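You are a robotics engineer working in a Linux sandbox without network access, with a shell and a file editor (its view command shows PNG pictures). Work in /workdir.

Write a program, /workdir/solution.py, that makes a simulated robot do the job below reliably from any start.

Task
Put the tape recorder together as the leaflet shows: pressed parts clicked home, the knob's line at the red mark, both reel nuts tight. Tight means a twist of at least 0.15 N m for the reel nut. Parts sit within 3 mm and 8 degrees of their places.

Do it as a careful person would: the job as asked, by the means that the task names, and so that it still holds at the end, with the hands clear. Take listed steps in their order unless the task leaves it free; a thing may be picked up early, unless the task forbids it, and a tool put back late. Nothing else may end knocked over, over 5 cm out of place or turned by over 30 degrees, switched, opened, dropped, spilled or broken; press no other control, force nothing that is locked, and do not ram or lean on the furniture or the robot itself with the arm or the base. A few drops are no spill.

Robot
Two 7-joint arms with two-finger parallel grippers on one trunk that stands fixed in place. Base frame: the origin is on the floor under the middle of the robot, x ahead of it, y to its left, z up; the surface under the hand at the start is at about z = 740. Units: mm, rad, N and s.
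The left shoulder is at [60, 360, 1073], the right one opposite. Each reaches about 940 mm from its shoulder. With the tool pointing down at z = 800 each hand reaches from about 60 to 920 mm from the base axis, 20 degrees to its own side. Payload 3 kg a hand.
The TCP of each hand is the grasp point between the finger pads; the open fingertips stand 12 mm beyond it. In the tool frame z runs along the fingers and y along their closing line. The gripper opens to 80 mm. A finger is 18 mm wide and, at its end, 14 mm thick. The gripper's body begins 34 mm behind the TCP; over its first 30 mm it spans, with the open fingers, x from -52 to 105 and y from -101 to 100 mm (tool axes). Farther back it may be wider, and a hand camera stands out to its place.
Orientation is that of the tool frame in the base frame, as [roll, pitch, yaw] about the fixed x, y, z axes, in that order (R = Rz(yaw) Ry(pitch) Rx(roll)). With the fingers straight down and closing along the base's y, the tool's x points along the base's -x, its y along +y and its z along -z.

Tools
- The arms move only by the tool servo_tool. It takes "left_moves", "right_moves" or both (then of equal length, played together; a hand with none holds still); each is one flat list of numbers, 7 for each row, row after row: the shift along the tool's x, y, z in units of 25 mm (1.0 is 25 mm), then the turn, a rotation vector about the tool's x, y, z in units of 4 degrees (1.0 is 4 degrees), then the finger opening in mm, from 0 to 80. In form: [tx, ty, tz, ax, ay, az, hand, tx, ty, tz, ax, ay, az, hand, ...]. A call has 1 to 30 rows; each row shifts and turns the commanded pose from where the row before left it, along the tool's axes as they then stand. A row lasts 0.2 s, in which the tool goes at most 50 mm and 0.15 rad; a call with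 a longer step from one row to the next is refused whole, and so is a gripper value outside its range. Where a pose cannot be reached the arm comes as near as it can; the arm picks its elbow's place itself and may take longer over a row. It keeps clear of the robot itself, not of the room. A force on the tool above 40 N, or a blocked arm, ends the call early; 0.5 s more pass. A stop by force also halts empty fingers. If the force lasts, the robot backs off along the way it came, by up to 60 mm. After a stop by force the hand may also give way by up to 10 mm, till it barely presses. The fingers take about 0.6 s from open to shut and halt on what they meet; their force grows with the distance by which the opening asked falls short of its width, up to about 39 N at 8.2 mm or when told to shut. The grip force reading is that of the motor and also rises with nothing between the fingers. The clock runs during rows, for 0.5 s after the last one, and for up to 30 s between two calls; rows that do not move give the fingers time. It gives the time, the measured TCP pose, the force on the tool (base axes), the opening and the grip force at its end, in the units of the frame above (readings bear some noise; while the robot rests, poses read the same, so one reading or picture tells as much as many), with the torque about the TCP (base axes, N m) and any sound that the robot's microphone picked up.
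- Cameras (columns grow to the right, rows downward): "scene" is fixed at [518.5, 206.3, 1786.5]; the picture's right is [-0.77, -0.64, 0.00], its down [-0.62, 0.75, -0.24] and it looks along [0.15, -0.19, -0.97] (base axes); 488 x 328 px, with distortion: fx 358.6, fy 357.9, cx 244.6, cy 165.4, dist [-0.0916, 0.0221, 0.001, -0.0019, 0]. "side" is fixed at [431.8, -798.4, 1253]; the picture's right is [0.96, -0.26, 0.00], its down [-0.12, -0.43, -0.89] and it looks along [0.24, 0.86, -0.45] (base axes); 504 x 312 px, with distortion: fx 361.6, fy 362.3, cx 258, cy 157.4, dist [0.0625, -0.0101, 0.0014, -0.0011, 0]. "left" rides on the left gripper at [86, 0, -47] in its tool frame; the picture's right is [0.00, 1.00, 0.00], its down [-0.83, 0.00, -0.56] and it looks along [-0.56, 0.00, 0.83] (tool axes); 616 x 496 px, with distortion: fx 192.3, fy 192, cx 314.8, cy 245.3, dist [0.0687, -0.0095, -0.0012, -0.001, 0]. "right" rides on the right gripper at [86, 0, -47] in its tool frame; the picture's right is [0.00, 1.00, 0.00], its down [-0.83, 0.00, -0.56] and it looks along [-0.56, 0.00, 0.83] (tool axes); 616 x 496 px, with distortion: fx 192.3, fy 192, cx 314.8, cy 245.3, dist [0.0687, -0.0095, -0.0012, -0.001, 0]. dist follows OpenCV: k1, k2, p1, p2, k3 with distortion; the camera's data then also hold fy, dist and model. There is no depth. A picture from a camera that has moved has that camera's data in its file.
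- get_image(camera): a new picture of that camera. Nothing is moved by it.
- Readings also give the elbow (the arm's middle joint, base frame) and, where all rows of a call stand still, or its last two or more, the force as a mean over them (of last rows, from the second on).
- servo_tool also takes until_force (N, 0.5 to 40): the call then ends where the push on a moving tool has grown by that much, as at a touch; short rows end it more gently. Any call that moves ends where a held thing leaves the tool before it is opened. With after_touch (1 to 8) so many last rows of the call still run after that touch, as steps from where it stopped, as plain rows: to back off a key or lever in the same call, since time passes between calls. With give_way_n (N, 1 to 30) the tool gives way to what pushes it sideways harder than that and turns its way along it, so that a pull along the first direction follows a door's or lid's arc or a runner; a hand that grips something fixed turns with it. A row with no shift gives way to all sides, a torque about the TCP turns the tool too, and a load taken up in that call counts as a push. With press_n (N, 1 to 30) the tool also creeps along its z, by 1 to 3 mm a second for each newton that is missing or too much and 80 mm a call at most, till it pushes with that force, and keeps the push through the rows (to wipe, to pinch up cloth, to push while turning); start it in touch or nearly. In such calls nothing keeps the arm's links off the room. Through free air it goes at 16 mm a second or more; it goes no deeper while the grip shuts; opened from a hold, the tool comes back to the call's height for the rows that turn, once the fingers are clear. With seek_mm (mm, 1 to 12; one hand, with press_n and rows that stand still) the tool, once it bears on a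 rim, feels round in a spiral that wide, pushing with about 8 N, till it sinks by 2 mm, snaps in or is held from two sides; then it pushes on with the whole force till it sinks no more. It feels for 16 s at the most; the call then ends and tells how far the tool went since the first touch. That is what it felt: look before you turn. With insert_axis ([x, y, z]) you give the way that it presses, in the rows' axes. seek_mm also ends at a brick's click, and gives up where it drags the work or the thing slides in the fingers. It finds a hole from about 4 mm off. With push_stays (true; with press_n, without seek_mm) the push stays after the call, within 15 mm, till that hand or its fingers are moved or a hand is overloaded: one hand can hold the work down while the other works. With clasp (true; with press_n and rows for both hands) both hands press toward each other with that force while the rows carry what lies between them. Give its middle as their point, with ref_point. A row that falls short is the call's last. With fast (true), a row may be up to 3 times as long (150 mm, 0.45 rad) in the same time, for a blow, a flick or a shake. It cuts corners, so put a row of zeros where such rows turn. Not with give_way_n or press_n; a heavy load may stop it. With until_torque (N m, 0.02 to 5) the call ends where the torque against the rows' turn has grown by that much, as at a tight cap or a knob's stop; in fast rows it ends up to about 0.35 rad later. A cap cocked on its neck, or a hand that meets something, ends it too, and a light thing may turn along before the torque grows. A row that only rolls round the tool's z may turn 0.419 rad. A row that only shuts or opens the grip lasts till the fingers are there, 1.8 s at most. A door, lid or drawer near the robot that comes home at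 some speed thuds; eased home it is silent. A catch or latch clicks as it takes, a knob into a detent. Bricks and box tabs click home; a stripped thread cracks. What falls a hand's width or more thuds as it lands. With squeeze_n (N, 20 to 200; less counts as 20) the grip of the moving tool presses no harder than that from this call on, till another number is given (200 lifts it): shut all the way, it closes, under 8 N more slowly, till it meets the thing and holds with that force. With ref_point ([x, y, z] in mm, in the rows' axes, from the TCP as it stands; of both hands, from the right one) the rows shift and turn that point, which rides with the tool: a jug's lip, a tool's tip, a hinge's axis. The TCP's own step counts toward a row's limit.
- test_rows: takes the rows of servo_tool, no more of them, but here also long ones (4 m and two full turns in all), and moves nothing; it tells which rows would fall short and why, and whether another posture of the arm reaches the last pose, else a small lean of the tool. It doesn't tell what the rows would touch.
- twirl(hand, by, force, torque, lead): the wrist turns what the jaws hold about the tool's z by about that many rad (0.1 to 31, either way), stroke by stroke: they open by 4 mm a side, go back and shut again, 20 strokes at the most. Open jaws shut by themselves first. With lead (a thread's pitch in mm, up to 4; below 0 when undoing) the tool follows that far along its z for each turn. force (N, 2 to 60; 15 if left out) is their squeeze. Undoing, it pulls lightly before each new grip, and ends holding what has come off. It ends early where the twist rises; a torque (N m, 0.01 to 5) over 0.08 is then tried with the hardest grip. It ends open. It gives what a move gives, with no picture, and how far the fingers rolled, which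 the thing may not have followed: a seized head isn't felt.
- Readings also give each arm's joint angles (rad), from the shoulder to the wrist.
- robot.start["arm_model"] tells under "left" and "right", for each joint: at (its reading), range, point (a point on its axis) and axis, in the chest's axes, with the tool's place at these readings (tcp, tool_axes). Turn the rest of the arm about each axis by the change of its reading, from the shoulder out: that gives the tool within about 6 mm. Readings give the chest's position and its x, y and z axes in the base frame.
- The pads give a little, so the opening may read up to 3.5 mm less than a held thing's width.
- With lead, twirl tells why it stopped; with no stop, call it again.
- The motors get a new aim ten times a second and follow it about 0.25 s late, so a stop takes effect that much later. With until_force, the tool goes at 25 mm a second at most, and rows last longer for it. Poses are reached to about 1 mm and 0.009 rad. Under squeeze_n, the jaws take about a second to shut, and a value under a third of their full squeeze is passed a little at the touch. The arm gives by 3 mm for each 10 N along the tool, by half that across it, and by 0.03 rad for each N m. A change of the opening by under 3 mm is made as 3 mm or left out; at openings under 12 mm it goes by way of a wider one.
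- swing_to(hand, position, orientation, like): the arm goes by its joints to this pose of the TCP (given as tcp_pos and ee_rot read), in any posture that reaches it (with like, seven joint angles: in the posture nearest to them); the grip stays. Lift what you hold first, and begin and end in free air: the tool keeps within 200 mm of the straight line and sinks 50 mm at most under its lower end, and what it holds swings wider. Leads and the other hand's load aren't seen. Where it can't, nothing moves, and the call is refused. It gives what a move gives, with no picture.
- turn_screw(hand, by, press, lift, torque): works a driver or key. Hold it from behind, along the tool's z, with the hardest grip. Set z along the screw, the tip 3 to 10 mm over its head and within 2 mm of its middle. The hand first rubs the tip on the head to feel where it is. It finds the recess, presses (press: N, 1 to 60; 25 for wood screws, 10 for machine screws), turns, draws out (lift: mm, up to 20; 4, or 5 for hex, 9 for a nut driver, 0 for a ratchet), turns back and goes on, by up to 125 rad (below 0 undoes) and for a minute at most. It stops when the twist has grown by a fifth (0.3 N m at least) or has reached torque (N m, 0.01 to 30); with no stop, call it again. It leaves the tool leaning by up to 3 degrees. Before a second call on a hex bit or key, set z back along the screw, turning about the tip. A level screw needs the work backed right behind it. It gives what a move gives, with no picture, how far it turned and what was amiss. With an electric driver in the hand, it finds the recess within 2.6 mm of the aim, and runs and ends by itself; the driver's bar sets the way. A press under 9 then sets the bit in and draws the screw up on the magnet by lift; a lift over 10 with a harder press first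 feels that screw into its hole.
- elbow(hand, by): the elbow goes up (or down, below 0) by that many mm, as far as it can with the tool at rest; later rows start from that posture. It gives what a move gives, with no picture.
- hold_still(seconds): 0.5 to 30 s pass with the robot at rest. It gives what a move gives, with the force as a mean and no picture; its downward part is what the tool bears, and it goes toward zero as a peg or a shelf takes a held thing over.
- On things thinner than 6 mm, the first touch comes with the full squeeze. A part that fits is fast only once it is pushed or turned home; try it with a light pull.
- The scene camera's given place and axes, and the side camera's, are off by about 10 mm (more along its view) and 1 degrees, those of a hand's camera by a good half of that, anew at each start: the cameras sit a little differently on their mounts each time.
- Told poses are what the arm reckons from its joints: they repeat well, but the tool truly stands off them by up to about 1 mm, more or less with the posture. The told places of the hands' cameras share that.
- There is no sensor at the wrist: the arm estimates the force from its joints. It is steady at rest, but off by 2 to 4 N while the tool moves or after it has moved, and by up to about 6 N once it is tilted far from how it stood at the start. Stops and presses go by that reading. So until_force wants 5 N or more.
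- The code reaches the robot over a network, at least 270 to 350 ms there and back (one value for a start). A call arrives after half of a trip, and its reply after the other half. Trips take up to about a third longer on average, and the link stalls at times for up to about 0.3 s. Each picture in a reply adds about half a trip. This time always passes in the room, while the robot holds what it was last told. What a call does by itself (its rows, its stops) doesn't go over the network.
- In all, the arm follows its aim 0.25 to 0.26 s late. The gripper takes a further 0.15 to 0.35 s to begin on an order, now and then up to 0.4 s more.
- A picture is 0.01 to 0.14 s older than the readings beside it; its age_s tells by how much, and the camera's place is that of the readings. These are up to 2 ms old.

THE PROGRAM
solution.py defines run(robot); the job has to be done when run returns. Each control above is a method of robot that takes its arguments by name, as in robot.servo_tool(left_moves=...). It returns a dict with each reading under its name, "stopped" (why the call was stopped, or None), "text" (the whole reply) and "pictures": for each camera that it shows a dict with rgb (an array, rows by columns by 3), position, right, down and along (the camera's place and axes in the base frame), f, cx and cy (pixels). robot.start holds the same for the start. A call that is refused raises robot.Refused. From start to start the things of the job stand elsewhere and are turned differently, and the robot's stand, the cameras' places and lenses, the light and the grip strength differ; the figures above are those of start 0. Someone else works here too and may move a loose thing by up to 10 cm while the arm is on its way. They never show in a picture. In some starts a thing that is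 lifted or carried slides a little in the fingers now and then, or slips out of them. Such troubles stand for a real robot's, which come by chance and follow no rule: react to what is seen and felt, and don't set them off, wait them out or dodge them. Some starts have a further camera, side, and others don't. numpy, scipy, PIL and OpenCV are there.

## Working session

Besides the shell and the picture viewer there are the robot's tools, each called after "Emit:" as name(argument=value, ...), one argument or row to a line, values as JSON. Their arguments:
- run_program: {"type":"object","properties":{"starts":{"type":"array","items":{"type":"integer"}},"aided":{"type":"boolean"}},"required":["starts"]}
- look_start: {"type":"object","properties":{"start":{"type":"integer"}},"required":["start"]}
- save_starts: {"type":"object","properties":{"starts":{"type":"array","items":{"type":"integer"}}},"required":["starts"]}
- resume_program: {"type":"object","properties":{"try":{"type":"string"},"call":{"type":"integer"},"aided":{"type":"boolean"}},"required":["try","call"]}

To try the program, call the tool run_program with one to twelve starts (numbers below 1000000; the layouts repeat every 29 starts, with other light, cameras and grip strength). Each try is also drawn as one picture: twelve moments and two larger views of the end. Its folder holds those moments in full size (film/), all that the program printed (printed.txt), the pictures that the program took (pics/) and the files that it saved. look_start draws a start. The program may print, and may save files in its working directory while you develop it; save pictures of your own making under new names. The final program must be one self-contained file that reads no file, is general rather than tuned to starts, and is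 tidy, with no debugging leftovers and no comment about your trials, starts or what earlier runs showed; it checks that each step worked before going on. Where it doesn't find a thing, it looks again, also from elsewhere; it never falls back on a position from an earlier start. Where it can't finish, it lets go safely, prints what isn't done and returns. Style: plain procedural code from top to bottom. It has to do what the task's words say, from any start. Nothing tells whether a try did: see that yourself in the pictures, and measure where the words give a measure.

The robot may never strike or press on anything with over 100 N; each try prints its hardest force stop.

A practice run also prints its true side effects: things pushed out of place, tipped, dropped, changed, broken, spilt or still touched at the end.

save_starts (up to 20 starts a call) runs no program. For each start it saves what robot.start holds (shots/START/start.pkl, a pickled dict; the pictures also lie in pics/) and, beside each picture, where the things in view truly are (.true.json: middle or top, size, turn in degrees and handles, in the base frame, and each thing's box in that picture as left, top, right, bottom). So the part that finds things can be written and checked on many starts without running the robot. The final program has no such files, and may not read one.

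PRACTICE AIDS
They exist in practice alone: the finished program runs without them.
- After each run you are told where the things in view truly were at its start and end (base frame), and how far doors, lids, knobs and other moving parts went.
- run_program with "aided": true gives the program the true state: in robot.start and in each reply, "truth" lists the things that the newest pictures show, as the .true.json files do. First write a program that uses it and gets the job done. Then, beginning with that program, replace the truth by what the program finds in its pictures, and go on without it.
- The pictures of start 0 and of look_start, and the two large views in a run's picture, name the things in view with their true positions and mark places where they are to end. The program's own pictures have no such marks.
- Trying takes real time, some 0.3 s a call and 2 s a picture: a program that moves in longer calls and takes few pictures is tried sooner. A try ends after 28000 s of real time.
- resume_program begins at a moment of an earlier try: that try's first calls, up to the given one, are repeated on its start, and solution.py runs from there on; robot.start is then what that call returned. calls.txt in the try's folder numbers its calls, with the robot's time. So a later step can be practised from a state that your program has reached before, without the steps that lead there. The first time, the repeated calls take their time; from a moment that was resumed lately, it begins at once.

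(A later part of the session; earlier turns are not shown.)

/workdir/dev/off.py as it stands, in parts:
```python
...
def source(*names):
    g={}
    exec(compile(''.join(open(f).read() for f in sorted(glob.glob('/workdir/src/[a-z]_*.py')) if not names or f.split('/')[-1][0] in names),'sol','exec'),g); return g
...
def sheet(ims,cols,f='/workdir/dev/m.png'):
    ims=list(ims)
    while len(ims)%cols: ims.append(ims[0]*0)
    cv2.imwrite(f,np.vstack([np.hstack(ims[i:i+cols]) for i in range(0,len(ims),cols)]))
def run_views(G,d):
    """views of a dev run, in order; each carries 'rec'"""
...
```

Emit:
run_program(
  starts=[5],
  aided=true,
)

```text
start 5: the program ran to its end; ended at 955 s after 462 calls; force stops 0; side effects: none; picture: runs/021_start5/film.png
truly, at the start (base frame, mm): tape recorder middle [864.0, 65.0, 792.0], turned -89.0 degrees; reel platter middle [899.0, 307.0, 745.0], turned 148.0 degrees; full reel middle [830.0, -227.0, 746.0], turned -122.0 degrees; guide roller middle [755.0, 248.0, 747.0], turned -53.0 degrees; reel platter middle [601.0, 49.0, 745.0], turned 105.0 degrees; empty reel middle [749.0, 368.0, 746.0], turned 177.0 degrees; guide roller middle [646.0, 380.0, 747.0], turned 155.0 degrees; pinch roller middle [605.0, -110.0, 747.0], turned 83.0 degrees; reel nut middle [640.0, 319.0, 748.0], turned 113.0 degrees; reel nut middle [602.0, -185.0, 748.0], turned -71.0 degrees; roller cap middle [696.0, -266.0, 746.0], turned -168.0 degrees; roller cap middle [651.0, -168.0, 746.0], turned -136.0 degrees; roller cap middle [684.0, 5.0, 746.0], turned -18.0 degrees; head block middle [633.0, 157.0, 749.0], turned 81.0 degrees; head cover middle [702.0, 154.0, 752.0], turned -130.0 degrees; speed knob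 middle [712.0, -136.0, 748.0], turned 31.0 degrees
truly, at the end (base frame, mm): tape recorder middle [709.0, 65.0, 792.0], turned -90.0 degrees; reel platter middle [752.0, 136.0, 817.0], turned 134.0 degrees; full reel middle [752.0, 136.0, 828.0], turned -91.0 degrees; guide roller middle [658.0, -53.0, 819.0], turned -115.0 degrees; reel platter middle [751.0, -8.0, 817.0], turned 43.0 degrees; empty reel middle [717.0, -15.0, 830.0], turned 135.0 degrees; guide roller middle [660.0, 183.0, 819.0], turned 35.0 degrees; pinch roller middle [635.0, 8.0, 819.0], turned 53.0 degrees; reel nut middle [640.0, 319.0, 748.0], turned 113.0 degrees; reel nut middle [602.0, -185.0, 748.0], turned -71.0 degrees; roller cap middle [658.0, -53.0, 833.0], turned -168.0 degrees; roller cap middle [635.0, 8.0, 833.0], turned -166.0 degrees; roller cap middle [660.0, 183.0, 833.0], turned -81.0 degrees; head block middle [651.0, 77.0, 822.0], turned -91.0 degrees; head cover middle [651.0, 77.0, 824.0], turned 90.0 degrees; speed knob middle [626.0, 144.0, 822.0], turned -89.0 degrees
olution.py", line 1328, in <genexpr>
    site['done'] = any(mount(site) for _ in range(10))
                       ~~~~~^^^^^^
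  File "solution.py", line 1320, in mount
    raise RuntimeError(f'the {kind} could not be turned to its mark')
RuntimeError: the empty reel could not be turned to its mark
```

```bash
cd /workdir; grep -v '^   \.' runs/021_start5/log.txt | grep -v 'found\|took\|aimed\|keep\| put \|confirm' | cut -c1-130
```

```text
22 real 63 cpu 25 calls 6 pics 12
22 shift head cover left [701. 153.  50.] [685.   269.19] yaw 20 15 6
80 shift reel platter left [600.  50.   0.] [595.   269.19] yaw -70 0 36
103 shift head block left [628. 157.  81.] [600.   344.19] yaw -9 0 22
127 shift pinch roller right [ 605. -109.   -0.] [ 605.   -140.81] yaw 80 0 32
153 shift speed knob right [ 712. -136.  122.] [ 710.   -160.81] yaw 2 0 23
175 shift guide roller left [755. 246.   0.] [760.   269.19] yaw -30 15 2
201 shift roller cap left [683.   5.   0.] [ 595.   -215.81] yaw 0 0 18
241 lane check reel platter 0.84
241 lane check head cover 0.81
241 lane check pinch roller 0.87
241 lane check speed knob 0.73
241 lane check reel nut 0.95
241 lane check reel nut 0.84
241 lane check roller cap 0.86
246 deck check [(50, 0), (56, 4)]
246 deck check [(64, 16), (83, 11)]
264 deck check [(70, 3), (107, 0)]
264 deck check [(77, 4), (105, 0)]
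264 pulled [787.7  64.2 -89.7] [788.    65.06 -89.53]
268 lane check reel platter 0.81
268 lane check head cover 0.91
268 lane check pinch roller 0.86
268 lane check speed knob 0.79
268 lane check reel nut 0.92
268 lane check reel nut 0.86
268 lane check roller cap 0.77
273 deck check [(50, 0), (59, 0)]
273 deck check [(50, 0), (55, 0)]
291 deck check [(69, 14), (108, 0)]
291 deck check [(70, 4), (102, 0)]
291 pulled [707.8  65.1 -90. ] [708.37  65.65 -90.34]
312 deck check [(50, 0), (90, 0)]
312 deck check [(81, 4), (113, 0)]
312 deck check [(42, 1), (115, 0)]
312 deck check [(64, 0), (68, 0)]
312 deck left [709.1   64.64 -90.3 ] 0.21 [ 2.49  3.16 -0.43 -0.33  0.98  1.03]
340 deck check [(49, 0), (68, 0)]
340 deck check [(48, 0), (108, 0)]
340 deck check [(79, 0), (113, 0)]
340 deck check [(50, 0), (91, 0)]
340 deck right [708.41  65.46 -90.14] 0.13 [-7.46  5.15  1.47 -1.28  0.98  0.07]
340 real 421 cpu 39 calls 101 pics 46
340 mount head block left [600. 344. 191.] yaw 101 -180 8
369 deck check [(38, 0), (26, 0)]
369 in hand head block TRUTH err [ 1.  -0.8] -0.2 tilt 0 z 844.0 expected z 844.2
376 touch head block 7.3 [3.0, -1.3, -1.5]
384 pressed head block 0.7 True
389 real 475 cpu 39 calls 122 pics 49
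389 mount speed knob right [ 709. -162. -170.] yaw 59 230 11
417 deck check [(45, 13), (16, 1)]
417 in hand speed knob TRUTH err [-0.2  0.6] -1.2 tilt 0 z 846.0 expected z 845.5
425 touch speed knob 1.8 [-0.5, -0.7, 0.9]
429 pressed speed knob 0.4 True
434 true up speed knob 0.2 TRUTH err [-1.2 -0.7] -1.0 tilt 0 z 822.0
434 real 527 cpu 40 calls 143 pics 52
434 mount head cover left [685. 273. -89.] yaw -89 -90 11
460 deck check [(2, 0), (76, 0)]
460 in hand head cover TRUTH err [-1.  -1.4] -0.2 tilt 0 z 858.0 expected z 858.2
467 touch head cover 1.2 [0.8, -1.5, 1.2]
473 pressed head cover 0.0 True
478 real 577 cpu 40 calls 161 pics 55
478 mount pinch roller right [ 605. -140.  -40.] yaw 40 50 9
499 deck check [(53, 1), (80, 2)]
499 in hand pinch roller TRUTH err [-0.1  0.8] 0.0 tilt 0 z 855.0 expected z 855.2
505 touch pinch roller 11.9 [0.5, -0.8, 1.0]
507 pressed pinch roller 6.8 False
511 real 615 cpu 40 calls 177 pics 58
511 mount guide roller left [646. 380.  -0.] yaw 60 -60 10
533 deck check [(50, 0), (67, 0)]
533 in hand guide roller TRUTH err [-0.5 -0.9] 0.0 tilt 1 z 855.0 expected z 855.3
541 touch guide roller 0.1 [0.3, 0.3, -1.2]
541 pressed guide roller 0.1 False
544 real 654 cpu 41 calls 190 pics 61
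544 mount guide roller left [ 761.  270. -420.] yaw -90 -90 8
560 deck check [(50, 0), (47, 0)]
560 in hand guide roller TRUTH err [-0.7 -1.3] 0.0 tilt 0 z 856.0 expected z 855.9
567 touch guide roller 0.0 [-3.3, -1.7, 3.1]
567 pressed guide roller 0.0 False
571 real 694 cpu 41 calls 201 pics 64
571 mount roller cap right [ 650. -168.    0.] yaw 60 30 17
593 deck check [(63, 2), (78, 0)]
593 in hand roller cap TRUTH err [-0.9  0.4] 0.0 tilt 0 z 854.0 expected z 853.6
599 touch roller cap 2.0 [-1.2, 0.1, 1.4]
601 pressed roller cap 0.6 True
606 real 752 cpu 41 calls 218 pics 67
606 mount roller cap left [ 595. -215. -100.] yaw -100 -60 9
630 deck check [(50, 0), (69, 0)]
630 in hand roller cap TRUTH err [-0.5 -0.2] 0.0 tilt 0 z 853.0 expected z 853.0
636 touch roller cap 1.9 [0.0, 0.5, 0.0]
638 pressed roller cap 0.6 True
642 real 810 cpu 42 calls 234 pics 70
642 mount roller cap right [ 695. -267.    0.] yaw 90 90 24
661 deck check [(50, 0), (62, 0)]
661 in hand roller cap TRUTH err [-0.2  0.2] 0.0 tilt 0 z 854.0 expected z 854.2
669 touch roller cap 2.1 [0.0, 0.5, 1.1]
673 pressed roller cap 0.9 True
677 real 866 cpu 42 calls 251 pics 73
677 shift reel platter left [898. 306.  -0.] [845.   304.19] yaw -160 -30 30
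717 again reel platter 1.0 [880.32 306.25   0.  ] TRUTH err [-0.7 -0.7] 0.0 tilt 0 z 745.0
717 shift reel platter left [880. 306.   0.] [845.   304.19] yaw 0 15 12
740 mount reel platter left [846. 304. -50.] yaw -60 -70 20
756 deck check [(69, 1), (94, 5)]
756 in hand reel platter TRUTH err [-0.3 -0.5] 0.0 tilt 0 z 862.0 expected z 862.1
765 touch reel platter 0.1 [0.0, -0.1, 0.1]
765 pressed reel platter 0.1 False
768 real 980 cpu 45 calls 284 pics 82
768 mount reel platter left [ 595.  269. -380.] yaw -40 -80 7
786 deck check [(12, 4), (60, 1)]
786 in hand reel platter TRUTH err [-0.2 -0.1] 0.0 tilt 0 z 863.0 expected z 861.9
795 touch reel platter -0.3 [-0.5, -1.0, 2.8]
795 pressed reel platter -0.3 False
798 real 1018 cpu 45 calls 297 pics 85
798 mount full reel right [ 830. -226.  -32.] yaw 78 110 5
821 deck check [(0, 0), (62, 1)]
821 in hand full reel TRUTH err [-1.   2.8] 1.8 tilt 0 z 863.0 expected z 863.4
828 touch full reel -0.2 [-1.0, 0.3, 5.5]
828 pressed full reel -0.2 False
836 true up full reel -0.7 TRUTH err [-1.   0.9] 0.1 tilt 0 z 828.0
836 real 1064 cpu 46 calls 313 pics 89
836 mount empty reel left [750. 367.  27.] yaw -43 -70 18
857 deck check [(15, 1), (47, 5)]
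857 in hand empty reel TRUTH err [ 0. -0.] 0.8 tilt 0 z 864.0 expected z 864.2
864 touch empty reel 18.6 [-0.3, -0.5, -0.5]
885 pressed empty reel -2.1 False
892 true up empty reel -22.2 TRUTH err [8.5 3.9] -12.5 tilt 28 z 847.0
903 pick failed empty reel [690.1  -6.1 838.2] 0.0
910 true up empty reel -52.4 TRUTH err [30.5  7.9] -36.6 tilt 9 z 827.0
917 pick failed empty reel [710.5 -51.1 843.7] 14.8
922 true up empty reel -52.0 TRUTH err [31.5  7.9] -36.3 tilt 9 z 827.0
934 pick failed empty reel [714.1  39.5 841.5] 15.2
938 true up empty reel -50.2 TRUTH err [32.5  8.9] -36.5 tilt 2 z 830.0
952 pick failed empty reel [712.9  38.8 842. ] 14.6
Traceback (most recent call last):
  File "solution.py", line 1382, in run
    _run(robot)
    ~~~~^^^^^^^
  File "solution.py", line 1341, in run
    assemble()
    ~~~~~~~~^^
  File "solution.py", line 1328, in assemble
    site['done'] = any(mount(site) for _ in range(10))
                   ~~~^^^^^^^^^^^^^^^^^^^^^^^^^^^^^^^^
  File "solution.py", line 1328, in <genexpr>
    site['done'] = any(mount(site) for _ in range(10))
                       ~~~~~^^^^^^
  File "solution.py", line 1320, in mount
    raise RuntimeError(f'the {kind} could not be turned to its mark')
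RuntimeError: the empty reel could not be turned to its mark
```

```bash
cd /workdir; ls -l --time-style=full-iso runs/017_*/log.pkl | awk '{print $7,$9}'; sed -n '/^836 mount empty/,/^892 true/p' runs/021_start5/log.txt | cut -c1-420; sed -n '/^499 in hand/,/^511 real/p' runs/021_start5/log.txt | cut -c1-160;  sed -n '/^677 shift/,/^717 again/p' runs/021_start5/log.txt | cut -c1-160; sed -n '/^785 confirm/,/^800 conf/p' runs/019_start1/log.txt | cut -c1-160
```

```text
23:57:54.499806494 runs/017_start1/log.pkl
23:57:18.807115292 runs/017_start10/log.pkl
23:58:25.411964612 runs/017_start19/log.pkl
23:57:22.530361220 runs/017_start21/log.pkl
23:57:54.222627781 runs/017_start22/log.pkl
23:58:25.552095365 runs/017_start25/log.pkl
23:57:55.634095817 runs/017_start26/log.pkl
23:57:22.335482532 runs/017_start27/log.pkl
23:57:19.464915983 runs/017_start3/log.pkl
23:58:26.115346580 runs/017_start5/log.pkl
23:58:26.473771769 runs/017_start7/log.pkl
23:57:55.804094278 runs/017_start8/log.pkl
836 mount empty reel left [750. 367.  27.] yaw -43 -70 18
   . 840.4  r p[468.4, -399.0, 989.7] F[0.1, -0.3, -0.2] w80.0
   . 844.1  l p[710.8, 324.6, 781.7] F[0.0, -1.0, -0.4] w15.4
844 confirm empty reel 0.86 [-0.1  0.5] -0.0 TRUTH err [ 1.  -0.6] 0.3 tilt 0 z 746.0
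   . 845.8  l p[710.0, 325.3, 779.7] F[1.0, -1.1, -0.5] w15.4
   . 848.1 {'until_force': 10} l p[710.2, 325.1, 755.0] F[0.9, -1.6, -0.3] w15.4
   . 849.1  l p[709.6, 324.2, 755.3] F[0.6, -1.2, 1.2] w15.4
   . 850.3  l p[710.6, 323.5, 755.3] F[1.1, -0.4, 1.7] w15.4
   . 851.3 {'until_force': 10} l p[710.4, 323.8, 753.3] F[0.8, 0.1, -0.2] w15.4
   . 852.8  l p[710.4, 323.8, 753.4] F[0.9, 0.2, -0.3] w8.2
853 took empty reel miss [ 0.4 -0.3 -0.3] w 8.2
   . 857.3  l p[695.5, -26.0, 871.8] F[0.2, -0.7, -0.9] w8.0
857 deck check [(15, 1), (47, 5)]
857 in hand empty reel TRUTH err [ 0. -0.] 0.8 tilt 0 z 864.0 expected z 864.2
   . 859.0  l p[696.3, -26.3, 871.1] F[-0.6, -0.9, -0.6] w8.0
   . 860.5 {'until_force': 12} l p[696.0, -26.9, 860.9] F[-0.2, -0.9, -1.3] w8.0
   . 861.5  l p[695.4, -27.7, 860.8] F[-0.2, -0.5, -0.4] w8.0
862 aimed empty reel [ 0.2 -0.2 -0.6]
   . 864.2 {'until_force': 6} l p[695.0, -28.0, 854.0] F[-0.3, -0.5, -0.5] w8.2 stopped in row 9 (left hand): the force on the tool changed by as much as was asked; the commanded pose now lies on the row's line, as far along as the tool got
864 touch empty reel 18.6 [-0.3, -0.5, -0.5]
   . 866.1 {'press_n': 8} l p[695.2, -27.9, 852.0] F[-5.3, 1.7, 7.5] w8.2
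   . 884.6 {'press_n': 9, 'seek_mm': 5} l p[692.9, -22.3, 833.3] F[13.4, 8.6, 5.0] w8.2 the left tool went since the first touch: [-2.3, 5.2, -0.5]
885 pressed empty reel -2.1 False
   . 885.7  l p[692.7, -22.2, 833.7] F[15.6, 7.0, 2.7] w8.2
   . 887.9  l p[692.6, -22.5, 833.8] F[0.1, 0.3, 0.0] w15.0
   . 889.4  l p[689.8, -23.7, 863.1] F[12.0, 3.3, -3.6] w16.7
889 confirm empty reel 0.09 [-2.8 -0.7] 0 TRUTH err [-2.3 -0.8] 6.8 tilt 8 z 845.0
   . 892.4  l p[737.8, -47.1, 943.1] F[-0.8, -1.2, 0.7] w79.8
892 true up empty reel -22.2 TRUTH err [8.5 3.9] -12.5 tilt 28 z 847.0
499 in hand pinch roller TRUTH err [-0.1  0.8] 0.0 tilt 0 z 855.0 expected z 855.2
   . 500.6  r p[634.0, 7.7, 862.2] F[-0.6, -1.2, 0.2] w27.0
   . 502.1 {'until_force': 12} r p[634.0, 7.6, 851.9] F[-0.2, -1.2, 1.7] w27.0
502 aimed pinch roller [-0.3 -0.  -0.1]
   . 505.4 {'until_force': 6} r p[634.5, 8.1, 837.9] F[0.5, -0.8, 1.0] w27.0 stopped in row 13 (right hand): the force on the tool changed by as much as was ask
505 touch pinch roller 11.9 [0.5, -0.8, 1.0]
   . 507.3 {'press_n': 8} r p[634.2, 7.9, 832.8] F[-0.7, -2.5, 3.8] w27.0
507 pressed pinch roller 6.8 False
   . 508.4  r p[634.3, 7.8, 832.4] F[1.0, -1.0, -0.9] w27.0
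   . 509.8  r p[633.9, 8.2, 833.0] F[-0.2, -0.2, 0.3] w39.0
   . 511.3  r p[633.8, 7.5, 869.2] F[0.4, -1.1, 0.4] w39.0
511 confirm pinch roller 0.93 [0.4 0.5] 0 TRUTH err [-0.1 -0.1] 0.0 tilt 0 z 819.0
511 real 615 cpu 40 calls 177 pics 58
677 shift reel platter left [898. 306.  -0.] [845.   304.19] yaw -160 -30 30
   . 682.6  r p[469.0, -399.9, 989.9] F[-0.8, 0.4, -1.3] w24.9
   . 689.3  l p[898.1, 305.3, 784.5] F[-0.7, -0.8, -1.9] w64.6
689 confirm reel platter 0.94 [ 0.  -0.5] 0 TRUTH err [-0.6 -2. ] 0.0 tilt 0 z 745.0
   . 690.9  l p[898.1, 305.6, 782.3] F[-0.5, -0.5, -0.8] w64.6
   . 693.2 {'until_force': 10} l p[898.4, 305.0, 758.8] F[-0.4, -0.4, -1.4] w64.6
   . 694.3 {'until_force': 10} l p[898.5, 305.4, 756.1] F[0.0, -1.0, -1.6] w64.6
   . 696.3  l p[898.5, 305.4, 756.2] F[0.2, -1.1, -1.7] w52.2
696 took reel platter miss [ 0.1  0.4 -0.4] w 52.2
   . 700.1  l p[887.2, 304.4, 837.7] F[-0.1, 0.2, -1.6] w52.2 left hand out of reach, approached as far as the arm can: row 12 (row 12: the arm is stretched; sh
   . 706.6 {'until_force': 6} l p[882.7, 304.4, 786.5] F[0.0, -1.2, -0.9] w52.2 left hand out of reach, approached as far as the arm can: row 28 (row 28: the ar
   . 708.0 {'press_n': 6} l p[882.5, 306.3, 782.8] F[0.0, -1.5, -1.3] w52.2 left hand out of reach, approached as far as the arm can: row 2 (row 2: the arm is s
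708 put reel platter 26.6
   . 709.6  l p[882.4, 306.3, 782.6] F[-0.2, -1.4, -0.9] w65.4
   . 711.2  l p[883.5, 307.1, 812.5] F[0.1, -0.9, -0.4] w65.4
711 confirm reel platter 0.07 [-0.6  1.3] 0 TRUTH err [-36.6  -1.5] 0.0 tilt 0 z 745.0
   . 714.5  l p[881.0, 307.1, 886.6] F[0.2, 0.0, -2.1] w80.0 left hand out of reach, approached as far as the arm can: row 6 (row 6: the arm is stretched; short
   . 717.1  l p[828.5, 256.8, 920.1] F[0.0, 0.2, -0.7] w80.0
717 again reel platter 1.0 [880.32 306.25   0.  ] TRUTH err [-0.7 -0.7] 0.0 tilt 0 z 745.0
785 confirm empty reel 0.0 [ 0.   0.  -4.3] TRUTH err [1.  3.3] 1.3 tilt 0 z 863.0
   . 786.4  l p[693.0, -43.1, 871.0] F[1.1, -0.3, -0.6] w6.2
   . 787.8  l p[693.0, -43.2, 861.6] F[0.5, -1.1, -0.8] w6.2
   . 788.9  l p[693.0, -43.2, 861.1] F[0.3, -1.1, -1.2] w6.2
   . 789.9  l p[691.9, -42.9, 860.8] F[0.7, -1.6, -1.3] w6.2
790 aimed empty reel [-0.7  0.1 -0.3]
   . 792.1 {'until_force': 6} l p[692.8, -41.8, 854.3] F[-0.6, -1.5, -1.0] w6.5 stopped in row 7 (left hand): the force on the tool changed by as much as was as
792 touch empty reel 18.2 [-0.6, -1.5, -1.0]
   . 793.9 {'press_n': 8} l p[692.7, -42.5, 842.4] F[-4.4, 2.9, 3.8] w6.5
   . 796.5 {'press_n': 9, 'seek_mm': 4} l p[692.6, -41.0, 834.0] F[-1.5, 0.6, 1.8] w6.5 the left tool went since the first touch: [-0.1, 1.3, -8.5] stopped in r
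796 pressed empty reel -2.1 False
   . 798.2  l p[692.6, -41.1, 833.2] F[-1.2, -0.6, 0.6] w15.6
   . 799.7  l p[692.4, -41.5, 868.9] F[-0.8, 0.1, -1.6] w15.6
800 confirm empty reel 0.27 [ 1.1 -0.4 -3.4] TRUTH err [1.3 1. ] 3.2 tilt 0 z 828.0
```

```bash
cd /workdir/dev; python - <<'EOF'
from off import *
G=source(); R=run_views(G,'/workdir/runs/021_start5'); ims=[]
for t in (846,857,888,892,688,707):
    r=min(R,key=lambda r:abs(r['t']-t)); print(r['t'],r['file'],[(x['name'],x['centre'],x['tilt']) for x in r['truth'] if x['name'] in('empty reel','reel platter')]); ims.append(cv2.imread(r['file'])[60:460,90:560])
sheet(ims,3)
EOF
```

```text
844.1 /workdir/runs/021_start5/pics/453_left.png [('reel platter', [752.0, 137.0, 817.0], 0), ('reel platter', [751.0, -7.0, 817.0], 0), ('empty reel', [749.0, 368.0, 746.0], 0)]
857.3 /workdir/runs/021_start5/pics/461_left.png [('reel platter', [752.0, 137.0, 817.0], 0), ('reel platter', [751.0, -7.0, 817.0], 0), ('empty reel', [751.0, -6.0, 864.0], 0)]
889.4 /workdir/runs/021_start5/pics/472_left.png [('reel platter', [752.0, 136.0, 817.0], 0), ('reel platter', [750.0, -7.0, 817.0], 0), ('empty reel', [750.0, -7.0, 845.0], 8)]
892.4 /workdir/runs/021_start5/pics/474_left.png [('reel platter', [752.0, 136.0, 817.0], 0), ('reel platter', [750.0, -7.0, 817.0], 0), ('empty reel', [742.0, -11.0, 847.0], 28)]
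689.3 /workdir/runs/021_start5/pics/371_left.png [('reel platter', [899.0, 307.0, 745.0], 0), ('reel platter', [595.0, 270.0, 745.0], 0), ('empty reel', [749.0, 368.0, 746.0], 0)]
711.2 /workdir/runs/021_start5/pics/382_left.png [('reel platter', [881.0, 307.0, 745.0], 0), ('reel platter', [595.0, 270.0, 745.0], 0), ('empty reel', [749.0, 368.0, 746.0], 0)]
```

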